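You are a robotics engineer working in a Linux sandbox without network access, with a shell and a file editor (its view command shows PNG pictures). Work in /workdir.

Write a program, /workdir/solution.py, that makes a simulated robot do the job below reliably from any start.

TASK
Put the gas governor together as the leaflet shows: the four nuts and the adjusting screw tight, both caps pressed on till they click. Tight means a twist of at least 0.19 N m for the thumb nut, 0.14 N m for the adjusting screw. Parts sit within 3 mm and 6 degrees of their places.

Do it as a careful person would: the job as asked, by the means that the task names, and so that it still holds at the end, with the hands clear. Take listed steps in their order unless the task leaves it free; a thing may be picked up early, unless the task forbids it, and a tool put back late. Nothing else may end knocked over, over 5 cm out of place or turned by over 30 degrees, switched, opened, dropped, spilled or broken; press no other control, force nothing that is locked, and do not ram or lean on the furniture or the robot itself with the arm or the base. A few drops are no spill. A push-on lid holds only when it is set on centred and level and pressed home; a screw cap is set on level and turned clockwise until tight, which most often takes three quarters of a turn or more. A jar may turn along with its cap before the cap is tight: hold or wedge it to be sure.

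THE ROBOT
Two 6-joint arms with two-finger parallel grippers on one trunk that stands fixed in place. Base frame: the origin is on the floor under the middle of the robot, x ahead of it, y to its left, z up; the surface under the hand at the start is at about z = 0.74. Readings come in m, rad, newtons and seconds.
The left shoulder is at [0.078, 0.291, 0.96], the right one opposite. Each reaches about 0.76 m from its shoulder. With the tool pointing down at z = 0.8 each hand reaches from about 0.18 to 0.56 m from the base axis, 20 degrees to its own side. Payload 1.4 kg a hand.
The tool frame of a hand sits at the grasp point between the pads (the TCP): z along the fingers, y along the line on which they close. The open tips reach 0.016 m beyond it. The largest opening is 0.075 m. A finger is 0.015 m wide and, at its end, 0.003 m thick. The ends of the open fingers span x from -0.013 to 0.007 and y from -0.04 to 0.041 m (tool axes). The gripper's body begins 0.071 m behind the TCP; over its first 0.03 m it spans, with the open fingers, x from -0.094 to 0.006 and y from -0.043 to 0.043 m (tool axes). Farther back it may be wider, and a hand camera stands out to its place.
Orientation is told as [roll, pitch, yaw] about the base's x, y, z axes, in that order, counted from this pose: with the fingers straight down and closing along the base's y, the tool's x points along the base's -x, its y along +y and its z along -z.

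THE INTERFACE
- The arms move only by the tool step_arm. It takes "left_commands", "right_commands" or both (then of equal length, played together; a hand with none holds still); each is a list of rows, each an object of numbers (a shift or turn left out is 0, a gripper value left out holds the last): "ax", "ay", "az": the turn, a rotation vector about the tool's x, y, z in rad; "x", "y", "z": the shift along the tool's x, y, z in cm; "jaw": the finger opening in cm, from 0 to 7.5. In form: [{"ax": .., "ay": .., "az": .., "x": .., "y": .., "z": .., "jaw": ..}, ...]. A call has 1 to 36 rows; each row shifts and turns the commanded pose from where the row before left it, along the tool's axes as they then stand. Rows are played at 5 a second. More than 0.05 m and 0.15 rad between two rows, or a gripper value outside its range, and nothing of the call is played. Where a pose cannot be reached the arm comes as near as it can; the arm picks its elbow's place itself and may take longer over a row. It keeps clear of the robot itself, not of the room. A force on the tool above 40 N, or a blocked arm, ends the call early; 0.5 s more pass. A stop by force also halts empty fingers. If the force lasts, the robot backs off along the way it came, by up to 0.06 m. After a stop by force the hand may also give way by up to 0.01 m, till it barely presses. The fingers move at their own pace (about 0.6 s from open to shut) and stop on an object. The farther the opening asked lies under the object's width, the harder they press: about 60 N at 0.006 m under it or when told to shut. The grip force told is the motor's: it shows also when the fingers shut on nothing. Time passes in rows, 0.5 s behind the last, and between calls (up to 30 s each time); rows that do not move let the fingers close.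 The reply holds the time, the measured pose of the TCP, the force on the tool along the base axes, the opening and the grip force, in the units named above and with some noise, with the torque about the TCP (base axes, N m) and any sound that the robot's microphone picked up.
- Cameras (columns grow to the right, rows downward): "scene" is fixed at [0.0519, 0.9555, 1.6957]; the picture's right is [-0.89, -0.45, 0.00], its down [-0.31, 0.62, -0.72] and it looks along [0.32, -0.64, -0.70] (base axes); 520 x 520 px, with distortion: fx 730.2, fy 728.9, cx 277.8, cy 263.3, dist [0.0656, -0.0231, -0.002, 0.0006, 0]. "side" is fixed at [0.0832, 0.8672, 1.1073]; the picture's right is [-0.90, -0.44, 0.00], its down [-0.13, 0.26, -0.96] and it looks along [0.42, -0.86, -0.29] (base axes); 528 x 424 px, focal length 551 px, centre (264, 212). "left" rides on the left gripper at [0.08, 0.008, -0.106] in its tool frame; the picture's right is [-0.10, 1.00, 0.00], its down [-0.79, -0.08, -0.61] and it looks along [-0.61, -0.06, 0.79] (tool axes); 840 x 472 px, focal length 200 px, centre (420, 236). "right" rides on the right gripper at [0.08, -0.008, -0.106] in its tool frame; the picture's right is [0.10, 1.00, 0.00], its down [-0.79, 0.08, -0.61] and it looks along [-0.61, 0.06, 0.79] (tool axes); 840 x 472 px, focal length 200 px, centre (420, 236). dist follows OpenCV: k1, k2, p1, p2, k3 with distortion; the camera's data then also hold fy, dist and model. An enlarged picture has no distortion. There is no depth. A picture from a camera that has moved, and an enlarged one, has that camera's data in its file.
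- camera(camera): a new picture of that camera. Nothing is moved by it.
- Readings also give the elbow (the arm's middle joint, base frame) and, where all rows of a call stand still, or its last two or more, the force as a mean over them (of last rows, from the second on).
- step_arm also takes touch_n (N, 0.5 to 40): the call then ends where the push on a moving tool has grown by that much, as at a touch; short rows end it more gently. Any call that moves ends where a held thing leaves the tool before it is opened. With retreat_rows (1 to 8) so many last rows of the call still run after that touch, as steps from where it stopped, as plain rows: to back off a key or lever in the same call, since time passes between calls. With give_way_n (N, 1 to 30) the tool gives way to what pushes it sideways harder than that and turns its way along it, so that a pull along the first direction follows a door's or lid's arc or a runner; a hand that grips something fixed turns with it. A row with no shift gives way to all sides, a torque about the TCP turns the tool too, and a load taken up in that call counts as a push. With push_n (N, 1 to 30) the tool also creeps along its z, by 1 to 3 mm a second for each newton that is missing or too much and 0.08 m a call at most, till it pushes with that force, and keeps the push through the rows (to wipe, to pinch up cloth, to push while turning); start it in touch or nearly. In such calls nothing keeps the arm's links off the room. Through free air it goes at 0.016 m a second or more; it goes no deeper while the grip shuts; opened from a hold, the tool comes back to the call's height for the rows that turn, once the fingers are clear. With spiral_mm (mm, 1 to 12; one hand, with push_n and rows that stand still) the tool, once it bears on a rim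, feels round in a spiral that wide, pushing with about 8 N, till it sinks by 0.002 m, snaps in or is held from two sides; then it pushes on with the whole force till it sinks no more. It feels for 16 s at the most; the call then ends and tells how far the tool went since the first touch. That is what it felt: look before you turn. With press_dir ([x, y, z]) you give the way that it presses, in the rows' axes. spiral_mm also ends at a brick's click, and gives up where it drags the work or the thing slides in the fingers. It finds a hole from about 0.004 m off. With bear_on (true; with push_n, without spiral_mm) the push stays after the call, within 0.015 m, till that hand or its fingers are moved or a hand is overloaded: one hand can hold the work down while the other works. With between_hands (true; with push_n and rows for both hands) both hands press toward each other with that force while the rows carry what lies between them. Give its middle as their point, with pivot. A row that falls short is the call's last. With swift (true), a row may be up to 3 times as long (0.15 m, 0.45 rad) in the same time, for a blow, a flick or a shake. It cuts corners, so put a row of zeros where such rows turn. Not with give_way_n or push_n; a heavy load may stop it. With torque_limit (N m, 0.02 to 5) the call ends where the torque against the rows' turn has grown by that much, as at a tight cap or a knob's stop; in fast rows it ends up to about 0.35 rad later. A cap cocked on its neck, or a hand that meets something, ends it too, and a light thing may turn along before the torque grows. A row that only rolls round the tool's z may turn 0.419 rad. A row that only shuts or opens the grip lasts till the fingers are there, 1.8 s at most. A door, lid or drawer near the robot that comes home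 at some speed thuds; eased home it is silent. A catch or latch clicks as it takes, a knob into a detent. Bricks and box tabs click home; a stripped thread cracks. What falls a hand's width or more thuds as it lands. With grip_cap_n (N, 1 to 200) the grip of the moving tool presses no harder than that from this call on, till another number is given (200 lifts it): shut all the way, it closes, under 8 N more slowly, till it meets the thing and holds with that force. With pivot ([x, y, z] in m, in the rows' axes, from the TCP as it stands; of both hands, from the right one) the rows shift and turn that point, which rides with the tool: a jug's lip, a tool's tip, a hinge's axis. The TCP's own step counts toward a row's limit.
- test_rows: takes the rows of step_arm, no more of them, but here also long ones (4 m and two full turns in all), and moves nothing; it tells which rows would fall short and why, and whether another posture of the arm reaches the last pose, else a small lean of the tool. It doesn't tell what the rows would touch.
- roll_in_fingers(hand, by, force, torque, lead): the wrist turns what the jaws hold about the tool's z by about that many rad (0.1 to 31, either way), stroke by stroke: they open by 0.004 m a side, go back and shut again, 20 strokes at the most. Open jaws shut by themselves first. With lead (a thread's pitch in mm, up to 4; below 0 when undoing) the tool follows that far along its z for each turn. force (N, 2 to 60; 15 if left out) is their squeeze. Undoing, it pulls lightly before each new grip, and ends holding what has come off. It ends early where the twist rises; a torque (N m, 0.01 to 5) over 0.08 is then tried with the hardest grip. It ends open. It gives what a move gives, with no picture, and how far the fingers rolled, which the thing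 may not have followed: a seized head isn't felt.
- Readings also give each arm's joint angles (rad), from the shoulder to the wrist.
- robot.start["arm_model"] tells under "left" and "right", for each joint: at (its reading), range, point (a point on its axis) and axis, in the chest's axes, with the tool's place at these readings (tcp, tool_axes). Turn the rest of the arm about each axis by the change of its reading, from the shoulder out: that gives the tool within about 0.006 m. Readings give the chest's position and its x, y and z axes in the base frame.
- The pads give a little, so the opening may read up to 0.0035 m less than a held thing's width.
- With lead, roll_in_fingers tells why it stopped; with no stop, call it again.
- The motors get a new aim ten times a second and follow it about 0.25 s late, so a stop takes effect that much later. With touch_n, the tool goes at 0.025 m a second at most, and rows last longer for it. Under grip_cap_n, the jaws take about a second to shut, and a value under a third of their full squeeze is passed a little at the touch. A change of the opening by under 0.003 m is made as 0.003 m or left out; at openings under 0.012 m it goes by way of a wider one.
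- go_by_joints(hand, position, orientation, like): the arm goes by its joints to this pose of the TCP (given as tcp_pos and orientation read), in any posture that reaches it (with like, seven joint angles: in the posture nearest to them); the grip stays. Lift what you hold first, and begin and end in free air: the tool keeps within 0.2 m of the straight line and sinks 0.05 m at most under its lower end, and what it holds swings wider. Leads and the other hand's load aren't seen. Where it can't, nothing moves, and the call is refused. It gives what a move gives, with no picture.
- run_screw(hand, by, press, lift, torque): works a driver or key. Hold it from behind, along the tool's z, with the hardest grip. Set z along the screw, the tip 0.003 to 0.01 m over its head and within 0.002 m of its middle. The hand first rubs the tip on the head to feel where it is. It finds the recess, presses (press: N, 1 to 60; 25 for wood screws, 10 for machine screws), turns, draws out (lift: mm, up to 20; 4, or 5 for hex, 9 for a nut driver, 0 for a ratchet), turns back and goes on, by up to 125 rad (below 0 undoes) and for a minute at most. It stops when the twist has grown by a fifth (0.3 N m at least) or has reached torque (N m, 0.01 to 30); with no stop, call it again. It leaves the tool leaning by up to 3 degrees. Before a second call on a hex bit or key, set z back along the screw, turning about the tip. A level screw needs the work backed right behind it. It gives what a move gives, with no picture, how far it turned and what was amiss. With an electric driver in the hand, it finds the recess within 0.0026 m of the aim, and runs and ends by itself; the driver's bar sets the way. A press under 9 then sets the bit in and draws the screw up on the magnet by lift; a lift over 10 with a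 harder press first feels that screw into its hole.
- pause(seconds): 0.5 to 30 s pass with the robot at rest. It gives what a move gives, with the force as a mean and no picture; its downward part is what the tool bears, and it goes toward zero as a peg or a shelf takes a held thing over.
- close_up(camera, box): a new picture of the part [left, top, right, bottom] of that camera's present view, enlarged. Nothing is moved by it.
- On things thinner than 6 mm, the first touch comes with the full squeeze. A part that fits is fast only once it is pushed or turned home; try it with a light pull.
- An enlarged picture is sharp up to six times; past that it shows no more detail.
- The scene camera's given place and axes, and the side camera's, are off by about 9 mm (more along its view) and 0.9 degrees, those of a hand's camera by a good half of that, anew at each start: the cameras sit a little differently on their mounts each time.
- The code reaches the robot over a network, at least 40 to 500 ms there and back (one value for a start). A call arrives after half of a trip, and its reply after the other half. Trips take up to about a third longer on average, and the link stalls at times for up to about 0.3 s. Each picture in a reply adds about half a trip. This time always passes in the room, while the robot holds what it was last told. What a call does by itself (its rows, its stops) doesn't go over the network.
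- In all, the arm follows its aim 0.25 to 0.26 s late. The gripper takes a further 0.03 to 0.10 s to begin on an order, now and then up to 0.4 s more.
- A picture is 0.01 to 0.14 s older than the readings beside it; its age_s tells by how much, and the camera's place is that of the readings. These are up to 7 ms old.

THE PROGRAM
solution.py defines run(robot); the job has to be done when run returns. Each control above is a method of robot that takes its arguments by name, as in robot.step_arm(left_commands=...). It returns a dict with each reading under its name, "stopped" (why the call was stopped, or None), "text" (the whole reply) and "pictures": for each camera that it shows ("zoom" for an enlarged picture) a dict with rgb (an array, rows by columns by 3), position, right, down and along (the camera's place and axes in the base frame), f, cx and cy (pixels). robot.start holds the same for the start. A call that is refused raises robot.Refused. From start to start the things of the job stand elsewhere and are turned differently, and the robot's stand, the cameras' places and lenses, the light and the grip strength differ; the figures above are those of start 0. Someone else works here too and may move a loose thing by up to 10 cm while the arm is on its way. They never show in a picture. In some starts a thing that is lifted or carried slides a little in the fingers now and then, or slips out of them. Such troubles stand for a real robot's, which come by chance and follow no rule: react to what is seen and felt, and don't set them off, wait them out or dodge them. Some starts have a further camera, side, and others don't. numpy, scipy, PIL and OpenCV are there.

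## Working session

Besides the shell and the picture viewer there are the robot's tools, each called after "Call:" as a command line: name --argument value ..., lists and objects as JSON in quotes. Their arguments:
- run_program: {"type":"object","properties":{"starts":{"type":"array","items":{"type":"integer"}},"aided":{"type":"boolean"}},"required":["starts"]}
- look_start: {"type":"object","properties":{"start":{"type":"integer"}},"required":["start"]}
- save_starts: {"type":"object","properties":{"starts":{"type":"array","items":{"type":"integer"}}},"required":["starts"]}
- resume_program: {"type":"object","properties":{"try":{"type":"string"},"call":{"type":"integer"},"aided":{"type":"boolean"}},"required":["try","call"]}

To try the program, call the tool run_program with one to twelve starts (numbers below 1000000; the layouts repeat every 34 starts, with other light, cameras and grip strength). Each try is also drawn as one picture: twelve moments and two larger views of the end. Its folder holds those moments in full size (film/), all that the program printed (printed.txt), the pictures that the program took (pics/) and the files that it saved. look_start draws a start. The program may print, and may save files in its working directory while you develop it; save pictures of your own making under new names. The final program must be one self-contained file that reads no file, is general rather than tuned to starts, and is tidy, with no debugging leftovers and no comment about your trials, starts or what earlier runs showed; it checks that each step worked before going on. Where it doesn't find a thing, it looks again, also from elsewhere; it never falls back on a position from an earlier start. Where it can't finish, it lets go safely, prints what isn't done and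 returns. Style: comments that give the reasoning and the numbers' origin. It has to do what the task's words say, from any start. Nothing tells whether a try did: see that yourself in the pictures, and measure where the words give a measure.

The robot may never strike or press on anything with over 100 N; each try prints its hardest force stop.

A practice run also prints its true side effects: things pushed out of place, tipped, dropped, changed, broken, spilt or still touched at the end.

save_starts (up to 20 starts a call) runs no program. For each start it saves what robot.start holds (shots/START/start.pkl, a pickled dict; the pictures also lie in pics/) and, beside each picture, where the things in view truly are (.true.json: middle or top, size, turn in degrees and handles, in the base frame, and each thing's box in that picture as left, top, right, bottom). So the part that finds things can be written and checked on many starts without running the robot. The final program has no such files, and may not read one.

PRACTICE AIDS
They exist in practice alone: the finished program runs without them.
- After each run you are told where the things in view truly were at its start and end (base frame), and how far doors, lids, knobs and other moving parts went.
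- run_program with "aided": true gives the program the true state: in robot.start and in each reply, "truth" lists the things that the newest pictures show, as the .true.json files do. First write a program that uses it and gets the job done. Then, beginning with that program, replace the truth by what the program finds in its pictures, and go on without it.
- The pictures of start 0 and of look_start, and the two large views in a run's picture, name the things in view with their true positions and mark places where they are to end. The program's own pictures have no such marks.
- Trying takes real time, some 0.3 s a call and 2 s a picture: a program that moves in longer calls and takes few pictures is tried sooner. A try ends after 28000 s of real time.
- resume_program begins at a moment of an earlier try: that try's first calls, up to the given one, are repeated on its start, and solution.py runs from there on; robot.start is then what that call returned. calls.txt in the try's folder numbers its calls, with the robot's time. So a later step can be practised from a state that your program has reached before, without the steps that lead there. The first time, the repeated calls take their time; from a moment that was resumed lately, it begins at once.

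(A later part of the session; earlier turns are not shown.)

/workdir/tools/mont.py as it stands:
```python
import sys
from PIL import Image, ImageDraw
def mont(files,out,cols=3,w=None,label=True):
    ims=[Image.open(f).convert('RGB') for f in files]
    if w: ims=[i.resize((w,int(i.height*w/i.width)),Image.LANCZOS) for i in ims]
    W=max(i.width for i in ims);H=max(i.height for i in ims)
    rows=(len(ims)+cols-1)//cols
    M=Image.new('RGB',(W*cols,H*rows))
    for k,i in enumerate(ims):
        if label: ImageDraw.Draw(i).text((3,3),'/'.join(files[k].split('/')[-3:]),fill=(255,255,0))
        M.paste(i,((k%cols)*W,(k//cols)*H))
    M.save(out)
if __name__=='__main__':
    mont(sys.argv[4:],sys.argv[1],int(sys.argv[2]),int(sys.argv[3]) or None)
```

```bash
cd /workdir && grep -E "^(STEP|TRUE|TROUBLE|FAILED|DONE|  STOP|spiral|twists|ends|site|shift|  >>)" runs/029_start7/log.txt | cut -c1-170
```

```text
STEP filter ring 189.3
shift filter ring [ 412.91 -176.21] [275.00 -65.00] right 0
ends filter ring [ 0.11 -0.13 13.36] 17
TRUE filter ring [ 1.00  0.00 12.00] seat 12 tilt 0 rel -114 body [400.00 222.00] 82.0
STEP valve spindle 271.9
ends valve spindle [ 0.27  0.80 10.94] 12
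TRUE valve spindle [ 1.00  1.00 12.00] seat 12 tilt 0 rel 45 body [400.00 222.00] 82.0
STEP diaphragm 313.3
shift diaphragm [563.52 261.52] [470.00 400.00] left 22
ends diaphragm [ 0.25 -0.11 67.73] 70
TRUE diaphragm [ 2.00 -1.00 49.00] seat 46 tilt 11 rel 90 body [400.00 222.00] 82.0
TRUE diaphragm [ 0.00  0.00 46.00] seat 46 tilt 0 rel 90 body [400.00 222.00] 82.0
STEP spring 407.0
ends spring [-0.21  0.85 58.47] 60
TRUE spring [ 1.00  0.00 60.00] seat 60 tilt 0 rel -139 body [400.00 222.00] 82.0
STEP spring button 442.9
ends spring button [ 0.14  0.66 92.19] 93
TRUE spring button [ 1.00  1.00 93.00] seat 93 tilt 0 rel -138 body [400.00 222.00] 82.0
STEP cover 487.4
shift cover [ 303.37 -321.68] [305.00  70.00] right 0
ends cover [ 0.48  0.80 72.69] 48
  >> t587 the left tool went since the first touch: [0.0014, -0.0015, -0.0216]
  STOP t587 stopped in row 36 (left hand): it sank and bears again, or is held from two sides; the commanded pose is now the measured one
spiral cover [-1.09  0.16 50.88] 48
TRUE cover [ 0.00  0.00 48.00] seat 48 tilt 0 rel 179 body [400.00 222.00] 82.0
STEP thumb nut 591.5
shift thumb nut [526.85  17.33] [365.00  25.00] right 30
ends thumb nut [39.49 38.73 59.36] 60
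TRUE thumb nut [-0.00 -0.00 60.00] seat 54 tilt 0 rel 149 body [400.00 222.00] 82.0
TRUE thumb nut [-0.00 -0.00 54.00] seat 54 tilt 0 rel -115 body [400.00 222.00] 82.0
twists [ 0.00  0.00  0.01  0.03 -0.01 -0.02  0.00  0.01  0.04  0.00]
twists [0.00 0.03 0.00 0.04 0.04 0.03 0.03 0.02 0.06 0.00]
twists [0.00 0.08 0.08 0.10 0.13 0.16 0.21 0.26 0.18 0.00]
twists [0.00 0.16 0.16 0.27 0.25 0.32]
TRUE thumb nut [-0.00 -1.00 54.00] seat 54 tilt 0 rel 119 body [394.00 218.00] 69.0
STEP thumb nut 920.3
shift thumb nut [450.40 -82.89] [365.00  25.00] right 0
TROUBLE the body is not where it was 991.2
STEP thumb nut 1071.2
ends thumb nut [-39.25 -38.58  60.02] 60
TRUE thumb nut [-1.00  0.00 60.00] seat 54 tilt 0 rel -22 body [394.00 218.00] 69.0
TRUE thumb nut [-0.00 -1.00 54.00] seat 54 tilt 0 rel 31 body [394.00 218.00] 69.0
twists [ 0.00  0.03  0.01 -0.04  0.03  0.01  0.02  0.02  0.03  0.11  0.11  0.11  0.15  0.17  0.22  0.22  0.00]
twists [0.00 0.32 0.36]
TRUE thumb nut [-1.00  0.00 54.00] seat 54 tilt 0 rel -51 body [396.00 218.00] 66.0
STEP thumb nut 1257.6
shift thumb nut [ 526.54 -159.60] [365.00  25.00] right 0
ends thumb nut [-38.92  39.41  59.67] 60
TRUE thumb nut [-0.00  0.00 60.00] seat 54 tilt 0 rel 155 body [396.00 218.00] 66.0
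TRUE thumb nut [-0.00  0.00 54.00] seat 54 tilt 0 rel -98 body [396.00 218.00] 66.0
twists [0.00 0.02 0.04 0.01 0.02 0.02 0.00 0.01 0.01 0.00]
twists [ 0.00 -0.01  0.04 -0.01 -0.03 -0.02  0.00  0.03  0.01  0.00]
twists [0.00 0.00 0.04 0.02 0.02 0.03 0.05 0.12 0.13 0.00]
twists [0.00 0.23 0.28 0.30]
TRUE thumb nut [ 0.00  0.00 54.00] seat 54 tilt 0 rel 120 body [396.00 217.00] 61.0
STEP thumb nut 1584.3
shift thumb nut [ 548.22 -335.70] [275.00 -65.00] right 12
ends thumb nut [ 39.21 -38.76  59.98] 60
TRUE thumb nut [ 1.00 -0.00 60.00] seat 54 tilt 0 rel 169 body [396.00 217.00] 61.0
TRUE thumb nut [-0.00 -0.00 54.00] seat 54 tilt 0 rel -138 body [396.00 218.00] 61.0
twists [0.00 0.01 0.05 0.03 0.05 0.04 0.04 0.04 0.02 0.05 0.04 0.07 0.09 0.17 0.22 0.30 0.00]
twists [0.00 0.23 0.26 0.28 0.26 0.15 0.15 0.28 0.31]
TRUE thumb nut [-0.00 -0.00 54.00] seat 54 tilt 0 rel 134 body [394.00 229.00] 42.0
STEP adjusting screw 1824.6
TROUBLE the body is not where it was 1850.0
STEP adjusting screw 1929.7
ends adjusting screw [  0.96  -1.46 111.45] 113
TRUE adjusting screw [  0.00   0.00 113.00] seat 108 tilt 0 rel -41 body [394.00 229.00] 42.0
TRUE adjusting screw [  0.00   0.00 108.00] seat 108 tilt 0 rel -25 body [394.00 229.00] 42.0
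twists [0.00 0.13 0.18 0.24 0.27]
TRUE adjusting screw [  0.00   0.00 108.00] seat 108 tilt 0 rel -41 body [394.00 229.00] 42.0
STEP test point cap 2039.3
ends test point cap [64.70  0.37 43.07] 46
  >> t2088 heard: snap
TRUE test point cap [-0.00  1.00 43.00] seat 43 tilt 0 rel -168 body [394.00 229.00] 42.0
STEP dust cap 2092.3
shift dust cap [ 279.22 -169.90] [275.00 -65.00] right 0
ends dust cap [  0.76  -0.29 111.98] 114
  >> t2182 heard: snap
TRUE dust cap [  0.00   0.00 110.00] seat 111 tilt 0 rel -121 body [394.00 229.00] 42.0
DONE 2188.5 real 1260
```

```bash
cd /workdir && grep -l torque_limit dev/*.py; cat dev/e9.py | head -60; for s in 3 10; do echo == $s; grep -E "^(STEP|TRUE|TROUBLE|FAILED|DONE|  STOP|spiral|twists|site|  >>)" runs/029_start$s/log.txt | cut -c1-170; done
```

```text
def run(robot):
    t0=_time.time();H=Surveyor(robot);body=H.bench.things[0]
    try:
        H.calibrate(body);say('calibrated',H.link.reply['time_s']);H.survey();say('surveyed',H.link.reply['time_s'])
    finally:
        T=[(NAMES.get(t['name'],t['name']),np.array(t['centre'][:2])*1000,t['yaw']) for t in robot.start['truth']]
        _pk.dump(dict(shots=SHOTS,truth=T,things=[(t.name,t.pose and (t.pose.t,t.pose.R)) for t in H.bench.things],maps=(H.bench.on_mat.astype('f2'),H.bench.unblocked.astype('f2')),
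            arms={a.name:(a.mount.t,a.mount.R,a.error,a.lens) for a in H.arms}),open('data.pkl','wb'))
    out=[]
    for t in H.bench.things:
        c=[(np.linalg.norm(p-t.pose.t[:2]),y) for n,p,y in T if n==t.name and t.pose]
        out.append('%.0f'%min(c)[0]+('/%.0f'%math.degrees(wrap(t.pose.yaw-math.radians(min(c)[1]),t.shape.symmetry)) if t.shape.symmetry else '') if c else '?' if t.pose else 'MISSING '+t.name)
    say('RESULT',' '.join(out),'t',H.link.reply['time_s'],'real',round(_time.time()-t0))
== 3
site [336.00 172.00 740.00] -25 left 0 []
STEP filter ring 265.3
TRUE filter ring [ 0.00 -1.00 12.00] seat 12 tilt 0 rel -14 body [338.00 172.00] -24.0
STEP valve spindle 312.1
TRUE valve spindle [ 1.00 -1.00 12.00] seat 12 tilt 0 rel -94 body [338.00 172.00] -24.0
STEP diaphragm 367.0
TRUE diaphragm [ 0.00 -1.00 46.00] seat 46 tilt 0 rel -90 body [338.00 172.00] -24.0
TRUE diaphragm [ 0.00 -1.00 46.00] seat 46 tilt 0 rel -90 body [338.00 172.00] -24.0
STEP spring 466.7
TRUE spring [ 0.00  0.00 60.00] seat 60 tilt 0 rel 157 body [338.00 172.00] -24.0
STEP spring button 512.6
  >> t572 the left tool went since the first touch: [0.0023, -0.003, -0.0038]
spiral spring button [ 1.07 -3.78 92.03] 93
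TRUE spring button [ 0.00 -1.00 93.00] seat 93 tilt 0 rel -24 body [338.00 172.00] -24.0
STEP cover 576.2
  >> t678 the left tool went since the first touch: [-0.0024, 0.002, -0.0218]
  STOP t678 stopped in row 36 (left hand): it sank and bears again, or is held from two sides; the commanded pose is now the measured one
spiral cover [-4.74 -0.91 48.61] 48
TRUE cover [ 0.00  0.00 48.00] seat 48 tilt 0 rel -1 body [338.00 172.00] -24.0
STEP thumb nut 683.5
TROUBLE the thumb nut is not where it was 694.5
STEP thumb nut 766.2
TRUE thumb nut [-0.00 -1.00 60.00] seat 54 tilt 0 rel -2 body [338.00 172.00] -24.0
TRUE thumb nut [ 0.00  0.00 54.00] seat 54 tilt 0 rel 31 body [338.00 173.00] -24.0
twists [ 0.00 -0.01  0.00  0.00  0.10 -0.04  0.06  0.04  0.10  0.10  0.14  0.21  0.26  0.27  0.29  0.29]
TRUE thumb nut [-1.00  0.00 54.00] seat 54 tilt 0 rel -34 body [335.00 180.00] -35.0
STEP thumb nut 950.9
TROUBLE the body is not where it was 982.9
STEP thumb nut 1070.0
TRUE thumb nut [-0.00  1.00 60.00] seat 54 tilt 0 rel 147 body [335.00 180.00] -35.0
TRUE thumb nut [-1.00  0.00 54.00] seat 54 tilt 0 rel -113 body [334.00 180.00] -35.0
twists [ 0.00  0.03  0.03  0.02 -0.02  0.04  0.00]
twists [0.00 0.02 0.05 0.01 0.04 0.01 0.00]
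twists [0.00 0.01 0.04 0.02 0.05 0.03 0.00]
twists [0.00 0.05 0.06 0.06 0.06 0.11 0.00]
twists [0.00 0.10 0.16 0.27 0.26 0.25 0.00]
TROUBLE the body is not where it was 1406.7
STEP thumb nut 1475.6
TRUE thumb nut [ 0.00  0.00 54.00] seat 54 tilt 0 rel 117 body [334.00 178.00] -44.0
TRUE thumb nut [ 0.00  0.00 54.00] seat 54 tilt 0 rel 117 body [334.00 178.00] -44.0
twists [0.00 0.09 0.23 0.27 0.23 0.27 0.00]
TROUBLE the body is not where it was 1506.6
site [312.00  52.00 740.00] 0 left 0 []
TROUBLE the body has shifted in the fingers 1621.1
FAILED Trouble('the body has shifted in the fingers') 1621.1 real 881
== 10
site [348.00  16.00 740.00] 0 right 0 ['thumb nut']
site [348.00  16.00 740.00] 0 right 0 []
STEP filter ring 264.1
TRUE filter ring [-1.00 -0.00 12.00] seat 12 tilt 0 rel 154 body [345.00  14.00] -1.0
STEP valve spindle 313.7
TRUE valve spindle [-2.00 -0.00 12.00] seat 12 tilt 0 rel 57 body [345.00  14.00] -1.0
STEP diaphragm 363.5
TRUE diaphragm [-0.00  2.00 49.00] seat 46 tilt 12 rel 0 body [345.00  14.00] -1.0
TRUE diaphragm [-0.00  2.00 49.00] seat 46 tilt 12 rel 0 body [345.00  14.00] -1.0
STEP spring 413.6
TROUBLE the spring has shifted in the fingers 432.2
STEP spring 446.5
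TRUE spring [-1.00 -1.00 60.00] seat 60 tilt 0 rel 1 body [345.00  14.00] -1.0
STEP spring button 493.4
  >> t546 the left tool went since the first touch: [0.0012, -0.0019, -0.0026]
spiral spring button [ 0.40  0.03 93.48] 93
TRUE spring button [-1.00 -1.00 93.00] seat 93 tilt 0 rel 111 body [345.00  14.00] -1.0
STEP cover 548.9
TRUE cover [ 0.00 -1.00 48.00] seat 48 tilt 0 rel -90 body [345.00  14.00] -1.0
STEP thumb nut 602.2
TRUE thumb nut [ 0.00 -0.00 60.00] seat 54 tilt 0 rel 32 body [345.00  14.00] -1.0
TRUE thumb nut [-0.00  0.00 54.00] seat 54 tilt 0 rel 78 body [345.00  14.00] -2.0
twists [0.00 0.02 0.05 0.04 0.03 0.04 0.07 0.03 0.07 0.10 0.11 0.16 0.20 0.23 0.26 0.24 0.00]
TROUBLE the body is not where it was 780.1
STEP thumb nut 832.2
TRUE thumb nut [-0.00  0.00 54.00] seat 54 tilt 0 rel 3 body [344.00  17.00] -10.0
TRUE thumb nut [-0.00  0.00 54.00] seat 54 tilt 0 rel 3 body [344.00  17.00] -10.0
twists [0.00 0.12 0.13 0.23 0.23 0.25 0.27 0.30]
TRUE thumb nut [ 0.00 -0.00 54.00] seat 54 tilt 0 rel 0 body [339.00  29.00] -29.0
STEP thumb nut 864.4
TROUBLE the thumb nut or something near it stopped the fingers 922.0
STEP thumb nut 974.3
TROUBLE the body is not where it was 999.9
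  >> t1007 stops so far: 1, the hardest at 44 N
  STOP t1007 stopped in row 5 (left hand): the force on the tool passed its limit at 44 N (the readings are from after the stop); the commanded pose is now the measured o
  >> t1008 stops so far: 1, the hardest at 44 N
FAILED Trouble('the left arm met something on its way') 1007.9 real 537
```

```bash
cd /workdir && for r in 019 020 021 022 023 024; do echo "== $r"; ls runs/${r}_start1 | tr '\n' ' '; echo; wc -l runs/${r}_start1/log.txt runs/${r}_start1/printed.txt 2>/dev/null | head -2; done; tail -60 runs/024_start1/log.txt | cut -c1-190
```

```text
== 019
calls.txt film film.png log.txt pics printed.txt solution.py state_seat.txt 
  30 runs/019_start1/log.txt
   0 runs/019_start1/printed.txt
== 020
calls.txt film film.png log.txt pics printed.txt solution.py 
  25 runs/020_start1/log.txt
   0 runs/020_start1/printed.txt
== 021
calls.txt dbg film film.png log.txt pics printed.txt solution.py 
  32 runs/021_start1/log.txt
   0 runs/021_start1/printed.txt
== 022
calls.txt dbg film film.png log.txt pics printed.txt solution.py state_screw.txt 
  34 runs/022_start1/log.txt
   0 runs/022_start1/printed.txt
== 023
calls.txt dbg film film.png log.txt pics printed.txt solution.py state_dust.txt state_test.txt 
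  50 runs/023_start1/log.txt
   0 runs/023_start1/printed.txt
== 024
calls.txt dbg film film.png log.txt pics printed.txt solution.py state_dust.txt state_test.txt 
  158 runs/024_start1/log.txt
    0 runs/024_start1/printed.txt
  >> t1007 left joints allow a turn about the tool's z of: [2.094, -2.094]
  >> t1008 left joints allow a turn about the tool's z of: [2.094, -2.094]
  >> t1010 left joints allow a turn about the tool's z of: [2.094, -2.094]
t1010 l shut p [485.49 279.85 766.97] F [-3.90  0.10  0.50] M [-0.05 -0.01 -0.03] w42.2 g13  
  >> t1011 left joints allow a turn about the tool's z of: [2.094, -2.094]
#15 inspect dust cap 0.74/146 [ 0.09 -0.65  0.01 -0.05  0.12 -0.00]
margin 0.3426490655686054
  >> t1014 left joints allow a turn about the tool's z of: [2.094, -2.094]
  >> t1016 left joints allow a turn about the tool's z of: [2.094, -2.094]
  >> t1017 left joints allow a turn about the tool's z of: [2.094, -2.094]
#16 inspect dust cap 0.75/146 [-0.20 -0.01  0.22 -0.02 -0.13  0.00]
#17 observe body 0.55/651 [-1.05 -0.27  0.23]
  >> t1021 left joints allow a turn about the tool's z of: [2.094, -2.094]
  >> t1022 left joints allow a turn about the tool's z of: [2.094, -2.094]
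  >> t1023 left joints allow a turn about the tool's z of: [2.094, -2.094]
  >> t1024 left joints allow a turn about the tool's z of: [2.094, -2.094]
#18 observe body 0.56/626 [0.64 0.12 0.15]
  >> t1028 left joints allow a turn about the tool's z of: [2.094, -2.094]
  >> t1029 left joints allow a turn about the tool's z of: [2.094, -2.094]
  >> t1030 left joints allow a turn about the tool's z of: [2.094, -2.094]
  >> t1031 left joints allow a turn about the tool's z of: [2.094, -2.094]
#19 observe body 0.58/637 [-0.20  0.38 -0.37]
  >> t1034 left joints allow a turn about the tool's z of: [2.094, -2.094]
  >> t1035 left joints allow a turn about the tool's z of: [2.094, -2.094]
  >> t1036 left joints allow a turn about the tool's z of: [2.094, -2.094]
  >> t1037 left joints allow a turn about the tool's z of: [2.094, -2.094]
  >> t1042 left joints allow a turn about the tool's z of: [2.094, -2.094]
t1042 l lower p [392.71 178.12 878.42] F [-0.60  0.00  0.90] M [-0.02  0.02  0.02] w42.2 g14 stopped in row 20 (left hand): the force on the tool changed by as much as was asked; the  
dust cap ends at [  0.98   0.07 110.27] dust cap z112 rel -172 cover [393.00 178.00] 89 []
0.0, 1.911, 1.187, 1.545, -0.014]
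right_elbow: [0.081, -0.3151, 1.2239]
left joints allow a turn about the tool's z of: [2.094, -2.094]
chest position: [0.0001, -0.0, 0.9601]
chest axes: [[1.0, 0.0, 0.0], [0.0, 1.0, 0.0], [0.0, 0.0, 1.0]]
stopped in row 20 (left hand): the force on the tool changed by as much as was asked; the commanded pose now lies on the row's line, as far along as the tool got
  >> t1043 left joints allow a turn about the tool's z of: [2.094, -2.094]
  >> t1045 left joints allow a turn about the tool's z of: [2.094, -2.094]
dust cap z111 rel -172 cover [393.00 178.00] 89
  >> t1051 left joints allow a turn about the tool's z of: [2.094, -2.094]
  >> t1052 left joints allow a turn about the tool's z of: [2.094, -2.094]
  >> t1053 left joints allow a turn about the tool's z of: [2.094, -2.094]
  >> t1054 left joints allow a turn about the tool's z of: [2.094, -2.094]
  >> t1055 left joints allow a turn about the tool's z of: [2.094, -2.094]
dump dust 1054.9
  >> t1057 left joints allow a turn about the tool's z of: [2.094, -2.094]
  >> t1057 heard: snap
4 [ -0.43  -0.10 138.38] [-1.30  0.70 -0.10] stopped in row 6 (left hand): the force on the too [] dust cap z111 rel -172 cover [393.00 178.00] 89
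  >> t1059 left joints allow a turn about the tool's z of: [2.094, -2.094]
8 [ -0.44   0.10 138.19] [0.30 0.20 0.70] stopped in row 4 (left hand): the force on the too [] dust cap z111 rel -172 cover [393.00 178.00] 89
  >> t1061 left joints allow a turn about the tool's z of: [2.094, -2.094]
12 [ -0.43  -0.10 138.47] [-1.00  0.60 -0.20] stopped in row 5 (left hand): the force on the too [] dust cap z111 rel -172 cover [393.00 178.00] 89
  >> t1064 left joints allow a turn about the tool's z of: [2.094, -2.094]
16 [ -0.24   0.41 137.99] [ 1.10 -0.50  2.40] stopped in row 6 (left hand): the force on the too [] dust cap z111 rel -172 cover [393.00 178.00] 89
  >> t1067 left joints allow a turn about the tool's z of: [2.094, -2.094]
20 [ -1.64   0.05 137.77] [-1.70  1.10  0.70] stopped in row 9 (left hand): the force on the too [] dust cap z111 rel -172 cover [393.00 178.00] 89
  >> t1070 left joints allow a turn about the tool's z of: [2.094, -2.094]
25 [ -1.95   0.64 137.30] [ 2.10 -0.40  6.20] stopped in row 11 (left hand): the force on the to [] dust cap z111 rel -172 cover [393.00 178.00] 89
  >> t1075 left joints allow a turn about the tool's z of: [2.094, -2.094]
30 [ -2.05   1.24 136.46] [ 1.00  0.00 14.30] stopped in row 17 (left hand): the force on the to [] dust cap z111 rel -172 cover [393.00 178.00] 89
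  >> t1076 left joints allow a turn about the tool's z of: [2.094, -2.094]
```

```bash
cd /workdir && cut -c1-220 runs/020_start1/log.txt | head -30; echo ======; cut -c1-200 runs/021_start1/log.txt | head -34; echo =====; grep -v "joints allow" runs/023_start1/log.txt | cut -c1-200 | head -30
```

```text
nut 794 -102 cover [393.00 178.00] 91
12 0 2.4 F [-1.70 -0.50  0.80] M [ 0.01  0.05 -0.01] g11 nut 794 -102 cover [393.00 178.00] 91 
12 1 4.9 F [-1.10  0.40  0.10] M [-0.02  0.02  0.06] g11  
12 2 7.5 F [-3.00  0.00 -0.40] M [-0.02 -0.03  0.07] g11 nut 794 -102 cover [393.00 178.00] 91 
12 3 10.5 F [-0.40  0.70  0.40] M [-0.04  0.04  0.12] g12  
12 4 13.0 F [-1.50 -0.40 -0.20] M [ 0.01 -0.02  0.09] g12 nut 794 -102 cover [393.00 178.00] 91 
12 5 16.3 F [ 0.60 -0.80  0.10] M [-0.01  0.01  0.12] g14  
12 6 18.9 F [ 0.60 -0.40 -1.10] M [0.03 0.03 0.04] g13 nut 794 -103 cover [393.00 178.00] 91 
25 0 2.1 F [-0.90  0.50 -0.10] M [-0.03  0.06  0.02] g26 nut 794 -103 cover [393.00 178.00] 91 
25 1 4.3 F [-1.50  0.20 -0.50] M [-0.01  0.00  0.09] g26  
25 2 7.2 F [ 0.80 -0.20  0.50] M [-0.02  0.14  0.16] g26 nut 794 -103 cover [393.00 178.00] 91 
25 3 9.6 F [-2.20 -0.20 -0.10] M [0.02 0.05 0.18] g26  
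25 4 12.2 F [-0.40 -0.30 -0.10] M [-0.04  0.00  0.22] g27 nut 794 -105 cover [393.00 178.00] 91 
25 5 15.5 F [-1.20 -0.10  0.30] M [0.03 0.01 0.20] g27  
25 6 18.3 F [-0.80 -0.60  0.00] M [0.02 0.00 0.20] g28 nut 794 -107 cover [393.00 178.00] 91 
200 0 1.1 F [-1.10  0.20  0.60] M [-0.07  0.22  0.16] g54 nut 794 -107 cover [393.00 178.00] 91 
200 1 4.3 F [ 0.20  0.50 -0.20] M [0.02 0.16 0.13] g54  
200 2 7.3 F [ 1.00 -0.30  0.60] M [-0.05  0.17  0.12] g54 nut 794 -108 cover [393.00 178.00] 91 
200 3 9.8 F [-1.30  0.30 -0.10] M [-0.02  0.14  0.18] g54  
200 4 12.4 F [ 2.10 -0.20  1.00] M [-0.01  0.07  0.18] g54 nut 794 -109 cover [394.00 178.00] 90 
200 5 14.8 F [-0.10 -0.50  0.10] M [0.02 0.10 0.29] g54  
200 6 17.6 F [ 2.10 -0.60 -0.40] M [0.03 0.38 0.24] g54 nut 794 -113 cover [394.00 178.00] 88 
200 7 19.9 F [ 0.30 -1.80  0.00] M [0.07 0.27 0.29] g54  
200 8 22.6 F [ 1.40 -1.00 -0.40] M [0.09 0.41 0.23] g54 nut 794 -118 cover [393.00 178.00] 86 
real 64.90653419494629
======
nut rel 167 cover [393.00 178.00] 91
#1 observe body 0.51/572 [-0.31 -0.21 -0.34]
0.15 1.3 F [2.50 0.70 1.60] M [ 0.04  0.25 -0.06] stopped in row 3 (left hand): the torque grew by the amount asked; the commanded pose is now the measured one 
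      nut rel 167 cover [393.00 178.00] 91
#2 observe body 0.52/589 [-0.13  0.22  0.09]
0.2 1.4 F [-2.00  0.30  1.20] M [-0.02 -0.25 -0.08] stopped in row 2 (left hand): the torque grew by the amount asked; the commanded pose is now the measured one 
      nut rel 168 cover [393.00 178.00] 91
#3 observe body 0.51/593 [ 0.05  0.04 -0.39]
0.25 11.9 F [2.70 0.70 2.00] M [-0.02  0.07 -0.05] stopped in row 6 (left hand): the torque grew by the amount asked; the commanded pose is now the measured one 
      nut rel 166 cover [393.00 178.00] 91
#4 observe body 0.49/592 [ 0.13 -0.55  0.10]
0.3 16.0 F [ 0.80 -0.10  0.30] M [-0.02  0.06 -0.04] stopped in row 7 (left hand): the torque grew by the amount asked; the commanded pose is now the measured one 
      nut rel 162 cover [393.00 178.00] 91
#5 observe body 0.50/586 [0.09 0.05 0.29]
0.35 20.1 F [1.20 0.10 2.00] M [ 0.04  0.16 -0.06] stopped in row 9 (left hand): the torque grew by the amount asked; the commanded pose is now the measured one 
      nut rel 159 cover [394.00 178.00] 90
#6 observe body 0.50/572 [ 0.24 -0.12 -0.22]
0.4 4.4 F [ 1.10 -0.40  1.70] M [ 0.01 -0.04 -0.01] stopped in row 3 (left hand): the torque grew by the amount asked; the commanded pose is now the measured one 
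      nut rel 155 cover [394.00 178.00] 90
#7 observe body 0.53/603 [0.16 0.39 0.13]
0.5 32.1 F [-1.90  0.30  5.60] M [ 0.03 -0.01  0.34] None 
      nut rel 150 cover [393.00 179.00] 87
#8 observe body 0.52/555 [-0.77  1.30  0.07]
-0.15 -0.7 F [ 0.80 -2.00  1.00] M [0.17 0.15 0.07] stopped in row 3 (left hand): the torque grew by the amount asked; the commanded pose is now the measured one 
      nut rel 151 cover [393.00 179.00] 87
#9 observe body 0.51/504 [ 0.03 -0.36  0.09]
-0.25 -1.5 F [-2.80 -1.00  0.00] M [0.15 0.04 0.14] stopped in row 3 (left hand): the torque grew by the amount asked; the commanded pose is now the measured one 
      nut rel 152 cover [393.00 179.00] 87
#10 observe body 0.51/507 [-0.21 -0.14 -0.09]
-0.35 -2.7 F [ 2.70 -0.30  0.80] M [0.23 0.09 0.11] stopped in row 3 (left hand): the torque grew by the amount asked; the commanded pose is now the measured one 
      nut rel 153 cover [393.00 179.00] 87
real 70.63170838356018
=====
#1 observe body 0.54/827 [ 0.03  0.42 -0.19]
5.8 [ 0.05 -0.02  0.40] adjusting screw z108 rel 104 cover [393.00 178.00] 88
16.0 [ 0.01 -0.08  0.40] adjusting screw z108 rel 104 cover [393.00 178.00] 80
24.5 [ 0.07 -0.13  0.35] adjusting screw z108 rel 104 cover [393.00 179.00] 72
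31.6 [-0.15 -0.09  0.41] adjusting screw z108 rel 104 cover [394.00 178.00] 66
#2 observe test point cap 0.68/84 [-1.26  1.29  0.72]
#3 observe test point cap 0.72/84 [ 0.48 -0.73 -1.16]
t905 l shut p [487.73 343.76 762.09] F [-1.40  0.10  0.20] M [-0.04  0.04  0.03] w14.4 g13  
#4 inspect test point cap 0.78/63 [-0.40 -0.69 -0.10 -0.80 -0.16  0.00]
margin 0.45573886748993564
#5 inspect test point cap 0.76/63 [-0.16 -0.08  0.16  0.23 -0.19  0.00]
#6 observe body 0.31/680 [2.00 1.17 0.36]
not seen
t924 l lower p [459.64 174.84 792.67] F [-1.70  0.80  0.90] M [ 0.00  0.00 -0.03] w14.4 g13 stopped in row 21 (left hand): the force on the tool changed by as much as was asked; the  
test point cap ends at [67.63 -0.59 29.90] test point cap z31 rel -21 cover [394.00 178.00] 66 []
test point cap z-2 rel 114 cover [393.00 178.00] 66
dump test 934.7
4 [66.18  0.76 22.35] [ 2.10 -0.80 -0.20] stopped in row 22 (left hand): the force on the to [] test point cap z-2 rel 114 cover [393.00 178.00] 66
8 [66.31  0.15 21.59] [-1.40  1.00  0.40] stopped in row 4 (left hand): the force on the too [] test point cap z-2 rel 114 cover [393.00 178.00] 66
12 [66.22 -0.47 20.57] [-0.40  0.40  4.00]  [] test point cap z-2 rel 114 cover [393.00 178.00] 66
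16 [66.11  0.03 20.28] [ 4.70 -2.10  8.20]  [] test point cap z-2 rel 114 cover [393.00 178.00] 66
20 [65.62 -0.49 19.18] [ 1.80 -1.30 11.10]  [] test point cap z-2 rel 114 cover [393.00 178.00] 66
25 [67.10 -0.14 13.96] [ 4.30 -1.20  3.10]  [] test point cap z-2 rel 114 cover [393.00 178.00] 66
30 [67.58  1.40 13.92] [ 5.10 -1.40  1.50]  [] test point cap z-2 rel 114 cover [393.00 178.00] 66
#7 observe dust cap 0.77/144 [ 3.32 -0.18  2.50]
#8 observe dust cap 0.77/144 [ 0.26 -0.28  0.11]
t973 l shut p [654.70 119.67 770.36] F [ 1.40 -1.50  1.80] M [0.00 0.05 0.01] w42.2 g13  
#9 inspect dust cap 0.73/121 [ 0.48  1.34 -0.02 -0.13 -0.46  0.10]
#10 inspect dust cap 0.71/121 [-0.04 -0.03 -0.01  0.05 -0.17 -0.03]
t991 l lower p [481.89 281.87 768.60] F [-0.30  0.00  1.20] M [ 0.02 -0.04 -0.02] w42.2 g13 stopped in row 8 (left hand): the force on the tool changed by as much as was asked; the c 
```

```bash
cd /workdir && for s in 12 17; do echo == $s; grep -vE "^#[0-9]+ (calibrate|examine)" runs/029_start$s/log.txt | cut -c1-210 | tail -42; done
```

```text
== 12
#39 inspect thumb nut 0.71/121 [ 0.56  0.12 -0.68 -0.34  0.57  0.01]
t350 l lower p [259.79  69.35 759.13] F [-0.20 -0.60  1.30] w22.9 g27 stopped in row 6 (left hand): the force on the tool changed 
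t352 l lower p [259.70  69.36 759.05] F [ 0.20 -0.30  2.60] w22.9 g28 stopped in row 3 (left hand): the force on the tool changed 
#40 observe thumb nut 0.74/155 [-0.44 -1.23 -0.02]
site [360.00  -8.00 740.00] 0 left 48 []
#41 observe body 0.79/454 [ 2.85  0.55 -0.85]
#42 observe body 0.79/448 [ 0.07 -0.81 -0.03]
t376 l shut p [626.16 -23.10 804.78] F [ 0.70 -1.20  1.00] w5.4 g60 
#43 inspect body 0.77/406 [-2.01  0.37  3.02  1.37 -1.59  1.51]
  STOP t381 stopped in row 6 (left hand): the held thing left the tool; the commanded pose is now the measured one
TROUBLE the body is not in the fingers 381.9
surveyed 443.6 [('body', [642.0, 28.0]), ('filter ring', [473.0, 122.0]), ('valve spindle', [579.0, 225.0]), ('diaphragm', [339.0, 328.0]), ('spring', [336.0, 103.0]), ('spring button', [516.0, 296.0]), ('cover
site [360.00  -8.00 740.00] 0 left 43 []
#45 observe body 0.79/471 [ 1.73 -1.39  0.16]
#46 observe body 0.81/454 [-0.21  0.41 -0.91]
t466 l shut p [603.85 -11.67 804.75] F [-0.40  0.40  0.20] w5.4 g60 
#47 inspect body 0.82/401 [-3.82  0.41  2.75  1.62 -1.87  1.96]
TROUBLE the test point cap is not where it was 490.8
#48 inspect body 0.16/432 [7.72 4.90 2.19 1.91 0.11 2.40]
FAILED Trouble('the body has shifted in the fingers') 511.3 real 226
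ise Lost(thing)
<run_path>.Lost: the test point cap is not where it was

During handling of the above exception, another exception occurred:

Traceback (most recent call last):
  File "solution.py", line 1683, in run
    try: H.assemble();say('DONE',H.link.reply['time_s'],'real',round(_time.time()-t0))
         ~~~~~~~~~~^^
  File "solution.py", line 1610, in assemble
    self.recover()
    ~~~~~~~~~~~~^^
  File "solution.py", line 1584, in recover
    self.set_down(arm, self.free_place(arm, arm.grip, arm.held, [arm], False) or arm.held.pose)
    ~~~~~~~~~~~~~^^^^^^^^^^^^^^^^^^^^^^^^^^^^^^^^^^^^^^^^^^^^^^^^^^^^^^^^^^^^^^^^^^^^^^^^^^^^^^
  File "solution.py", line 1087, in set_down
    self.inspect(arm)
    ~~~~~~~~~~~~^^^^^
  File "solution.py", line 1041, in inspect
    raise Trouble(f'the {thing.name} has shifted in the fingers')
<run_path>.Trouble: the body has shifted in the fingers

== 17
#33 observe thumb nut 0.74/155 [ 0.51 -0.09  2.42]
site [360.00  -8.00 740.00] 0 left 0 ['spring button']
shift spring button [435.11   0.67] [260.00  55.00] left 0
#34 observe spring button 0.74/133 [-2.43 -3.92  0.14]
#35 observe spring button 0.72/132 [-1.52 -1.66 -0.05]
t268 l shut p [431.84  -5.71 761.92] F [ 0.90 -1.40 -0.60] w24.8 g26 
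#36 inspect spring button 0.69/108 [ 0.88  0.91 -2.19  0.63 -0.17  0.00]
#37 inspect spring button 0.66/108 [ 0.14 -0.01 -0.18  0.10  0.12  0.00]
t285 l lower p [260.26  54.11 759.64] F [ 0.70 -1.30  0.30] w24.8 g25 stopped in row 8 (left hand): the force on the tool changed 
t286 l lower p [259.85  54.20 759.64] F [ 0.10  0.20 -0.20] w24.8 g26 stopped in row 2 (left hand): the force on the tool changed 
#38 observe spring button 0.72/132 [0.09 0.22 0.14]
site [360.00  -8.00 740.00] 0 left 0 []
#39 observe body 0.84/488 [-0.16 -0.38  0.60]
#40 observe body 0.84/484 [-0.24 -0.28 -0.58]
t309 l shut p [492.48  95.73 804.48] F [-2.00  1.30  1.40] w5.3 g54 
#41 inspect body 0.84/444 [ 1.16  0.16  0.79  0.41  0.20 -1.20]
#42 inspect body 0.36/445 [ 7.66 -0.02  1.17  1.12  1.23 -3.95]
TROUBLE the body has shifted in the fingers 334.5
#43 inspect body 0.31/442 [ 7.74  0.07  1.01  0.85  0.81 -3.53]
FAILED Trouble('the body has shifted in the fingers') 354.4 real 163
n the fingers')
<run_path>.Trouble: the body has shifted in the fingers

During handling of the above exception, another exception occurred:

Traceback (most recent call last):
  File "solution.py", line 1683, in run
    try: H.assemble();say('DONE',H.link.reply['time_s'],'real',round(_time.time()-t0))
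         ~~~~~~~~~~^^
  File "solution.py", line 1610, in assemble
    self.recover()
    ~~~~~~~~~~~~^^
  File "solution.py", line 1584, in recover
    self.set_down(arm, self.free_place(arm, arm.grip, arm.held, [arm], False) or arm.held.pose)
    ~~~~~~~~~~~~~^^^^^^^^^^^^^^^^^^^^^^^^^^^^^^^^^^^^^^^^^^^^^^^^^^^^^^^^^^^^^^^^^^^^^^^^^^^^^^
  File "solution.py", line 1087, in set_down
    self.inspect(arm)
    ~~~~~~~~~~~~^^^^^
  File "solution.py", line 1041, in inspect
    raise Trouble(f'the {thing.name} has shifted in the fingers')
<run_path>.Trouble: the body has shifted in the fingers
```

```bash
cd /workdir && python3 tools/mont.py view/a.png 2 700 runs/029_start17/dbg/041.jpg runs/029_start17/dbg/042.jpg runs/029_start12/dbg/047.jpg runs/029_start12/dbg/048.jpg; grep -E "body" runs/029_start{3,10,14}/log.txt | grep -E "inspect|shut" | cut -c1-150; grep -hE "inspect body" runs/02[67]_start*/log.txt | cut -c1-150
```

```text
runs/029_start3/log.txt:#31 inspect body 0.78/422 [ 0.76  0.63  1.01 -0.83  0.00  0.60]
runs/029_start3/log.txt:#32 inspect body 0.78/423 [-0.17  0.07  0.15 -0.07 -0.11 -0.12]
runs/029_start3/log.txt:#144 inspect body 0.57/580 [ 3.39  1.27  2.30 -0.05  0.23  0.01]
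runs/029_start3/log.txt:#145 inspect body 0.12/645 [ 6.91  1.62  5.46 -0.36  0.25  2.32]
runs/029_start10/log.txt:#37 inspect body 0.85/395 [ 1.61 -1.37  0.89  0.33  0.17 -0.89]
runs/029_start10/log.txt:#38 inspect body 0.84/398 [ 0.29 -0.54  0.50  0.52  0.05 -0.25]
runs/029_start14/log.txt:#31 inspect body 0.70/430 [-3.37  0.52  2.10 -1.47 -1.00 -2.26]
runs/029_start14/log.txt:#32 inspect body 0.71/421 [-1.58  0.99  1.27 -1.29 -0.34 -1.37]
#37 inspect body 0.84/395 [ 0.12 -1.93  1.04  0.59  0.30 -0.90]
#38 inspect body 0.42/393 [ 8.59 -0.13  0.32  1.08  1.46 -4.70]
#31 inspect body 0.75/433 [-2.96  1.47  1.40 -0.96 -0.64 -1.91]
#32 inspect body 0.73/425 [-2.81  1.10  1.30 -1.35 -0.40 -2.62]
#39 inspect body 0.84/490 [ 1.24 -0.24  0.57  0.25 -0.06 -1.13]
#32 inspect body 0.82/422 [ 0.77 -1.21  0.87  0.77  0.15 -0.42]
#33 inspect body 0.81/423 [-3.28  0.15  0.40  0.25 -1.15  2.25]
```

View /workdir/view/a.png

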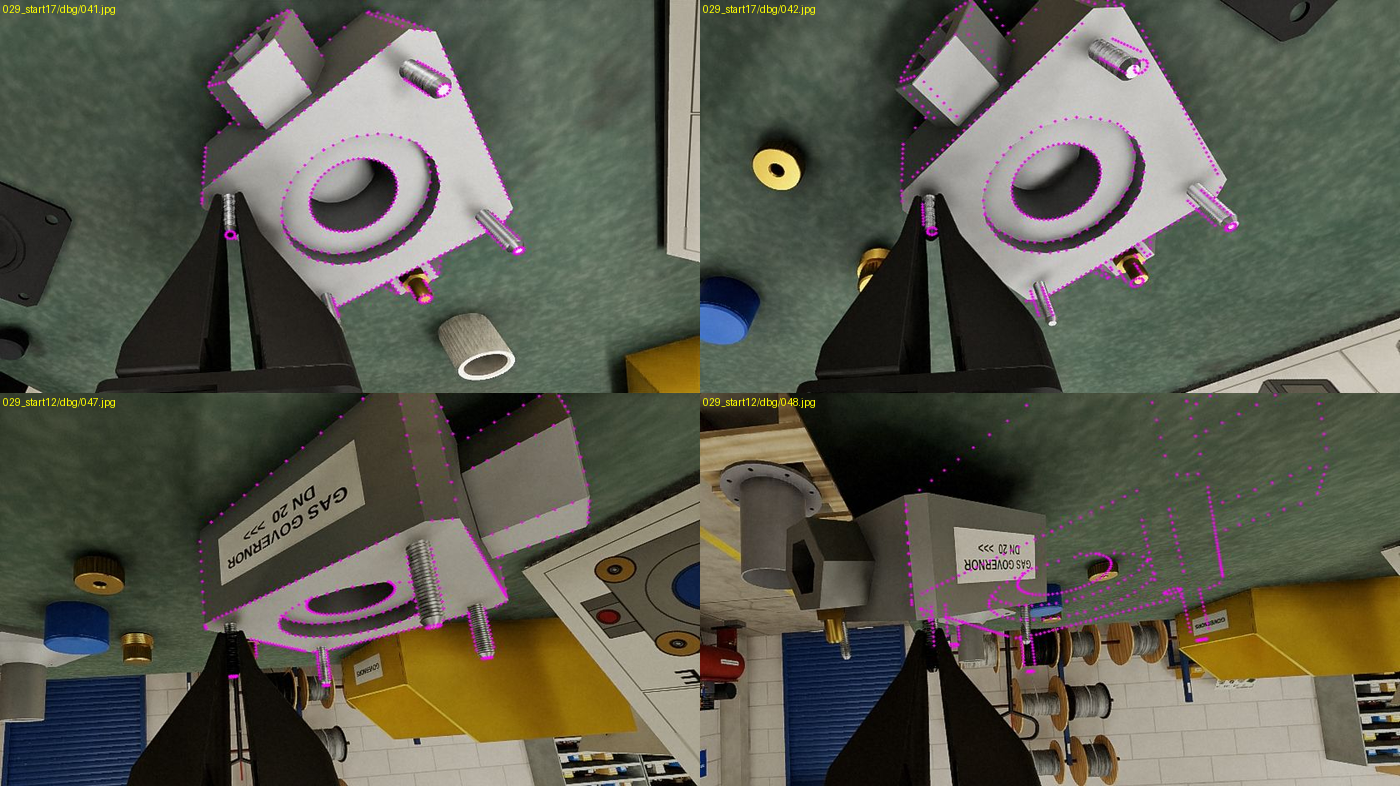

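```bash
cd /workdir && grep -n -B8 -A12 "spring has shifted" runs/029_start10/log.txt | cut -c1-170; grep -n -B10 -A22 "stopped the fingers" runs/029_start10/log.txt | cut -c1-170; echo; sed -n '/STEP diaphragm/,$p' runs/029_start14/log.txt | cut -c1-170 | head -60
```

```text
98-#66 height diaphragm 0.35/317 [-0.03 -0.50 55.80 46.00  4.37]
99-TRUE diaphragm [-0.00  2.00 49.00] seat 46 tilt 12 rel 0 body [345.00  14.00] -1.0
100-STEP spring 413.6
101-shift spring [613.60 239.93] [485.00 295.00] left 30
102-#67 observe spring 0.51/136 [ 1.33 -0.05 -0.61]
103-#68 observe spring 0.52/136 [0.27 1.04 0.02]
104-t430 l shut p [610.11 241.61 778.44] F [-1.60  1.20  0.10] w22.3 g26 
105-#69 inspect spring 0.40/112 [-0.45  0.21 -2.63  0.11 -0.33 -0.06]
106:TROUBLE the spring has shifted in the fingers 432.2
107-#70 inspect spring 0.43/114 [ 1.20  0.35 -3.28  0.21  0.33 -0.13]
108-t442 l lower p [482.23 294.23 777.66] F [-1.10  0.20  2.00] w22.3 g26 stopped in row 7 (left hand): the force on the tool changed 
109-t443 l lower p [483.03 293.83 778.07] F [-0.10 -0.10  2.40] w22.3 g26 stopped in row 2 (left hand): the force on the tool changed 
110-#71 observe spring 0.52/136 [ 2.87 -0.13 -0.76]
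111-STEP spring 446.5
112-#72 observe spring 0.67/135 [-1.45  0.81  1.49]
113-#73 observe spring 0.65/136 [0.04 0.64 0.25]
114-t462 l shut p [487.85 294.73 779.61] F [2.10 0.10 3.10] w22.6 g21 
115-#74 inspect spring 0.58/118 [ 0.21 -0.64  0.19  0.24 -0.73 -0.00]
116-#75 inspect spring 0.61/117 [-0.15 -0.04  0.11 -0.12 -0.08 -0.00]
117-#76 observe body 0.38/560 [ 0.07 -0.20  0.51]
118-#77 inspect spring 0.55/111 [-2.44 -0.27  3.08  0.24 -1.20 -0.00]
191-#115 observe thumb nut 0.74/156 [-2.17 -0.50 -0.58]
192-#116 observe thumb nut 0.74/156 [ 0.06  1.63 -0.19]
193-t884 r shut p [ 394.24 -180.72  758.43] F [-0.10  0.10  1.80] w23.0 g26 
194-#117 inspect thumb nut 0.72/123 [ 0.66  0.01  0.03 -0.07  0.84  0.00]
195-#118 inspect thumb nut 0.71/124 [ 0.64 -0.06 -0.84 -0.08  0.44  0.00]
196-t898 r lower p [259.99 100.57 764.76] F [-0.80 -0.30 -0.70] w23.0 g27 stopped in row 3 (right hand): the force on the tool changed
197-t899 r lower p [259.99 100.67 764.56] F [ 0.20 -0.20 -0.70] w23.0 g26 stopped in row 2 (right hand): the force on the tool changed
198-#119 observe thumb nut 0.71/156 [0.17 0.78 5.72]
199-#120 observe thumb nut 0.74/156 [-0.37 -5.34 -5.14]
200-#121 observe thumb nut 0.73/155 [-0.16 -0.49 -0.12]
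201:TROUBLE the thumb nut or something near it stopped the fingers 922.0
202-#122 examine thumb nut 0.55/155 [260.42  94.13 739.79   0.22   0.55]
203-surveyed 974.3 [('body', [345.0, 16.0]), ('thumb nut', [539.0, -105.0]), ('thumb nut', [573.0, -177.0]), ('thumb nut', [260.0, 94.0]), ('adjusting screw', [312.0, -21
204-STEP thumb nut 974.3
205-#123 observe thumb nut 0.73/155 [-1.79  1.06  0.14]
206-#124 observe thumb nut 0.71/155 [-0.14 -0.25  0.10]
207-t989 l shut p [258.35  94.82 760.56] F [-0.40 -0.20  0.50] w22.8 g26 
208-#125 inspect thumb nut 0.70/121 [ 0.60 -0.06 -0.51  0.42  0.82 -0.00]
209-#126 inspect thumb nut 0.73/121 [-0.13  0.02  0.13 -0.06 -0.13  0.00]
210-#127 observe body 0.14/756 [-5.88 14.61 -3.13]
211-TROUBLE the body is not where it was 999.9
212-  >> t1007 stops so far: 1, the hardest at 44 N
213-  STOP t1007 stopped in row 5 (left hand): the force on the tool passed its limit at 44 N (the readings are from after the stop); the commanded pose is now the measur
214-  >> t1008 stops so far: 1, the hardest at 44 N
215-FAILED Trouble('the left arm met something on its way') 1007.9 real 537
216-t was
217-
218-During handling of the above exception, another exception occurred:
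219-
220-Traceback (most recent call last):
221-  File "solution.py", line 1683, in run
222-    try: H.assemble();say('DONE',H.link.reply['time_s'],'real',round(_time.time()-t0))
223-         ~~~~~~~~~~^^

STEP diaphragm 360.2
#53 observe diaphragm 0.63/320 [-2.89 -2.70  0.58]
#54 observe diaphragm 0.64/320 [-0.68 -0.68 -0.11]
t380 l shut p [417.38 -61.04 761.17] F [-2.50  3.30  0.80] w23.4 g2 
#55 inspect diaphragm 0.57/287 [-0.58  0.19 -0.82 -0.15 -0.11  0.44]
#56 inspect diaphragm 0.58/288 [-0.13  0.05  0.20  0.18 -0.07  0.05]
#57 observe body 0.58/644 [ 0.53 -1.85  0.00]
#58 inspect diaphragm 0.61/288 [-0.04 -0.01  0.01 -0.02 -0.01  0.04]
t398 l lower p [396.56 457.15 831.03] F [ 0.00 -0.50  0.10] w23.6 g3 stopped in row 5 (left hand): the force on the tool changed 
t399 l lower p [396.56 457.15 830.93] F [-0.70  0.30  1.20] w23.6 g4 stopped in row 3 (left hand): the force on the tool changed 
ends diaphragm [-0.19 -0.10 70.62] 70
#59 height diaphragm 0.26/319 [-0.12  0.54 46.04 46.00  2.38]
TRUE diaphragm [ 1.00 -4.00 46.00] seat 46 tilt 15 rel -180 body [397.00 458.00] 25.0
t413 l lower p [397.18 457.81 834.92] F [0.50 1.20 1.00] w0.0 g20 stopped in row 13 (left hand): the force on the tool changed
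t414 l lower p [397.28 458.01 833.91] F [0.50 0.60 3.20] w0.0 g20 stopped in row 5 (left hand): the force on the tool changed 
t416 l lower p [397.18 458.02 833.74] F [-1.00  1.00  1.20] w0.0 g21 stopped in row 4 (left hand): the force on the tool changed 
#60 height diaphragm 0.23/320 [-0.38 -0.13 64.51 46.00  0.55]
TRUE diaphragm [-0.00 -3.00 46.00] seat 46 tilt 15 rel -180 body [397.00 458.00] 25.0
STEP spring 418.4
#61 observe spring 0.61/136 [ 1.28  0.97 -1.01]
#62 observe spring 0.60/136 [ 1.00  0.10 -1.34]
t432 l shut p [438.74 183.63 775.58] F [0.60 0.40 1.40] w22.6 g26 
#63 inspect spring 0.52/109 [-0.63 -0.05  0.94 -0.81 -0.30 -0.00]
#64 inspect spring 0.57/112 [ 0.17 -0.00 -0.40  0.33 -0.33  0.01]
#65 observe body 0.31/582 [-1.46  1.66  3.89]
TROUBLE the body is not where it was 439.7
#66 inspect spring 0.55/116 [ 0.18 -0.05 -0.25  0.16 -0.06  0.00]
t451 l lower p [440.06 190.07 775.69] F [-2.20  0.20  0.10] w22.6 g25 stopped in row 10 (left hand): the force on the tool changed
t452 l lower p [439.96 189.66 775.69] F [-0.10 -0.30  0.90] w22.6 g26 stopped in row 3 (left hand): the force on the tool changed 
#67 observe spring 0.60/136 [-0.95  0.89 -0.71]
#68 examine body 0.22/679 [395.80 459.84 743.76   0.18   0.22]
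#69 examine cover 0.27/407 [547.15 631.41 752.54   0.10   0.27]
#70 examine cover 0.16/408 [610.26 745.97 754.82   0.15   0.16]
surveyed 515.7 [('body', None), ('spring', [439.0, 190.0]), ('spring button', [535.0, -19.0]), ('cover', [576.0, -168.0]), ('thumb nut', [445.0, 38.0]), ('thumb nut', [66
#71 examine body 0.23/679 [393.96 459.49 743.72   0.17   0.23]
#72 examine cover 0.28/407 [548.25 632.02 751.82   0.10   0.28]
#73 examine cover 0.18/409 [631.14 767.74 755.20   0.14   0.18]
surveyed 576.3 [('body', None), ('spring', [439.0, 190.0]), ('spring button', [535.0, -19.0]), ('cover', [576.0, -168.0]), ('thumb nut', [445.0, 38.0]), ('thumb nut', [66
#74 examine body 0.21/691 [396.17 459.06 741.47   0.14   0.21]
#75 examine cover 0.25/407 [546.33 632.24 753.43   0.12   0.25]
#76 examine cover 0.15/408 [603.66 737.93 759.44   0.15   0.15]
surveyed 637.0 [('body', None), ('spring', [439.0, 190.0]), ('spring button', [535.0, -19.0]), ('cover', [576.0, -168.0]), ('thumb nut', [445.0, 38.0]), ('thumb nut', [66
TROUBLE not found: body 637.0
#77 examine body 0.17/680 [397.26 456.49 741.74   0.17   0.17]
#78 examine cover 0.24/407 [546.81 630.33 754.79   0.12   0.24]
#79 examine cover 0.18/408 [606.24 744.60 759.18   0.15   0.18]
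surveyed 697.6 [('body', None), ('spring', [439.0, 190.0]), ('spring button', [535.0, -19.0]), ('cover', [576.0, -168.0]), ('thumb nut', [445.0, 38.0]), ('thumb nut', [66
#80 examine body 0.25/676 [394.68 460.31 745.37   0.14   0.25]
#81 examine cover 0.28/407 [548.22 631.64 751.94   0.12   0.28]
#82 examine cover 0.18/406 [598.46 754.95 761.38   0.14   0.18]
surveyed 757.7 [('body', None), ('spring', [439.0, 190.0]), ('spring button', [535.0, -19.0]), ('cover', [576.0, -168.0]), ('thumb nut', [445.0, 38.0]), ('thumb nut', [66
#83 examine body 0.20/687 [395.70 458.96 742.46   0.19   0.20]
#84 examine cover 0.26/407 [547.15 632.31 752.71   0.12   0.26]
#85 examine cover 0.19/408 [603.46 740.71 759.91   0.15   0.19]
surveyed 819.3 [('body', None), ('spring', [439.0, 190.0]), ('spring button', [535.0, -19.0]), ('cover', [576.0, -168.0]), ('thumb nut', [445.0, 38.0]), ('thumb nut', [66
TROUBLE not found: body 819.3
#86 examine body 0.18/679 [398.13 456.81 736.25   0.15   0.18]
#87 examine cover 0.24/407 [545.36 630.99 754.42   0.12   0.24]
#88 examine cover 0.14/407 [610.28 745.76 754.97   0.13   0.14]
surveyed 880.1 [('body', None), ('spring', [439.0, 190.0]), ('spring button', [535.0, -19.0]), ('cover', [576.0, -168.0]), ('thumb nut', [445.0, 38.0]), ('thumb nut', [66
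```

```bash
cd /workdir && python3 tools/mont.py view/a.png 2 760 runs/029_start14/dbg/058.jpg runs/029_start14/dbg/059.jpg runs/029_start14/dbg/060.jpg runs/029_start14/dbg/068.jpg runs/029_start10/dbg/066.jpg runs/029_start10/dbg/069.jpg
```

```text
(no output)
```

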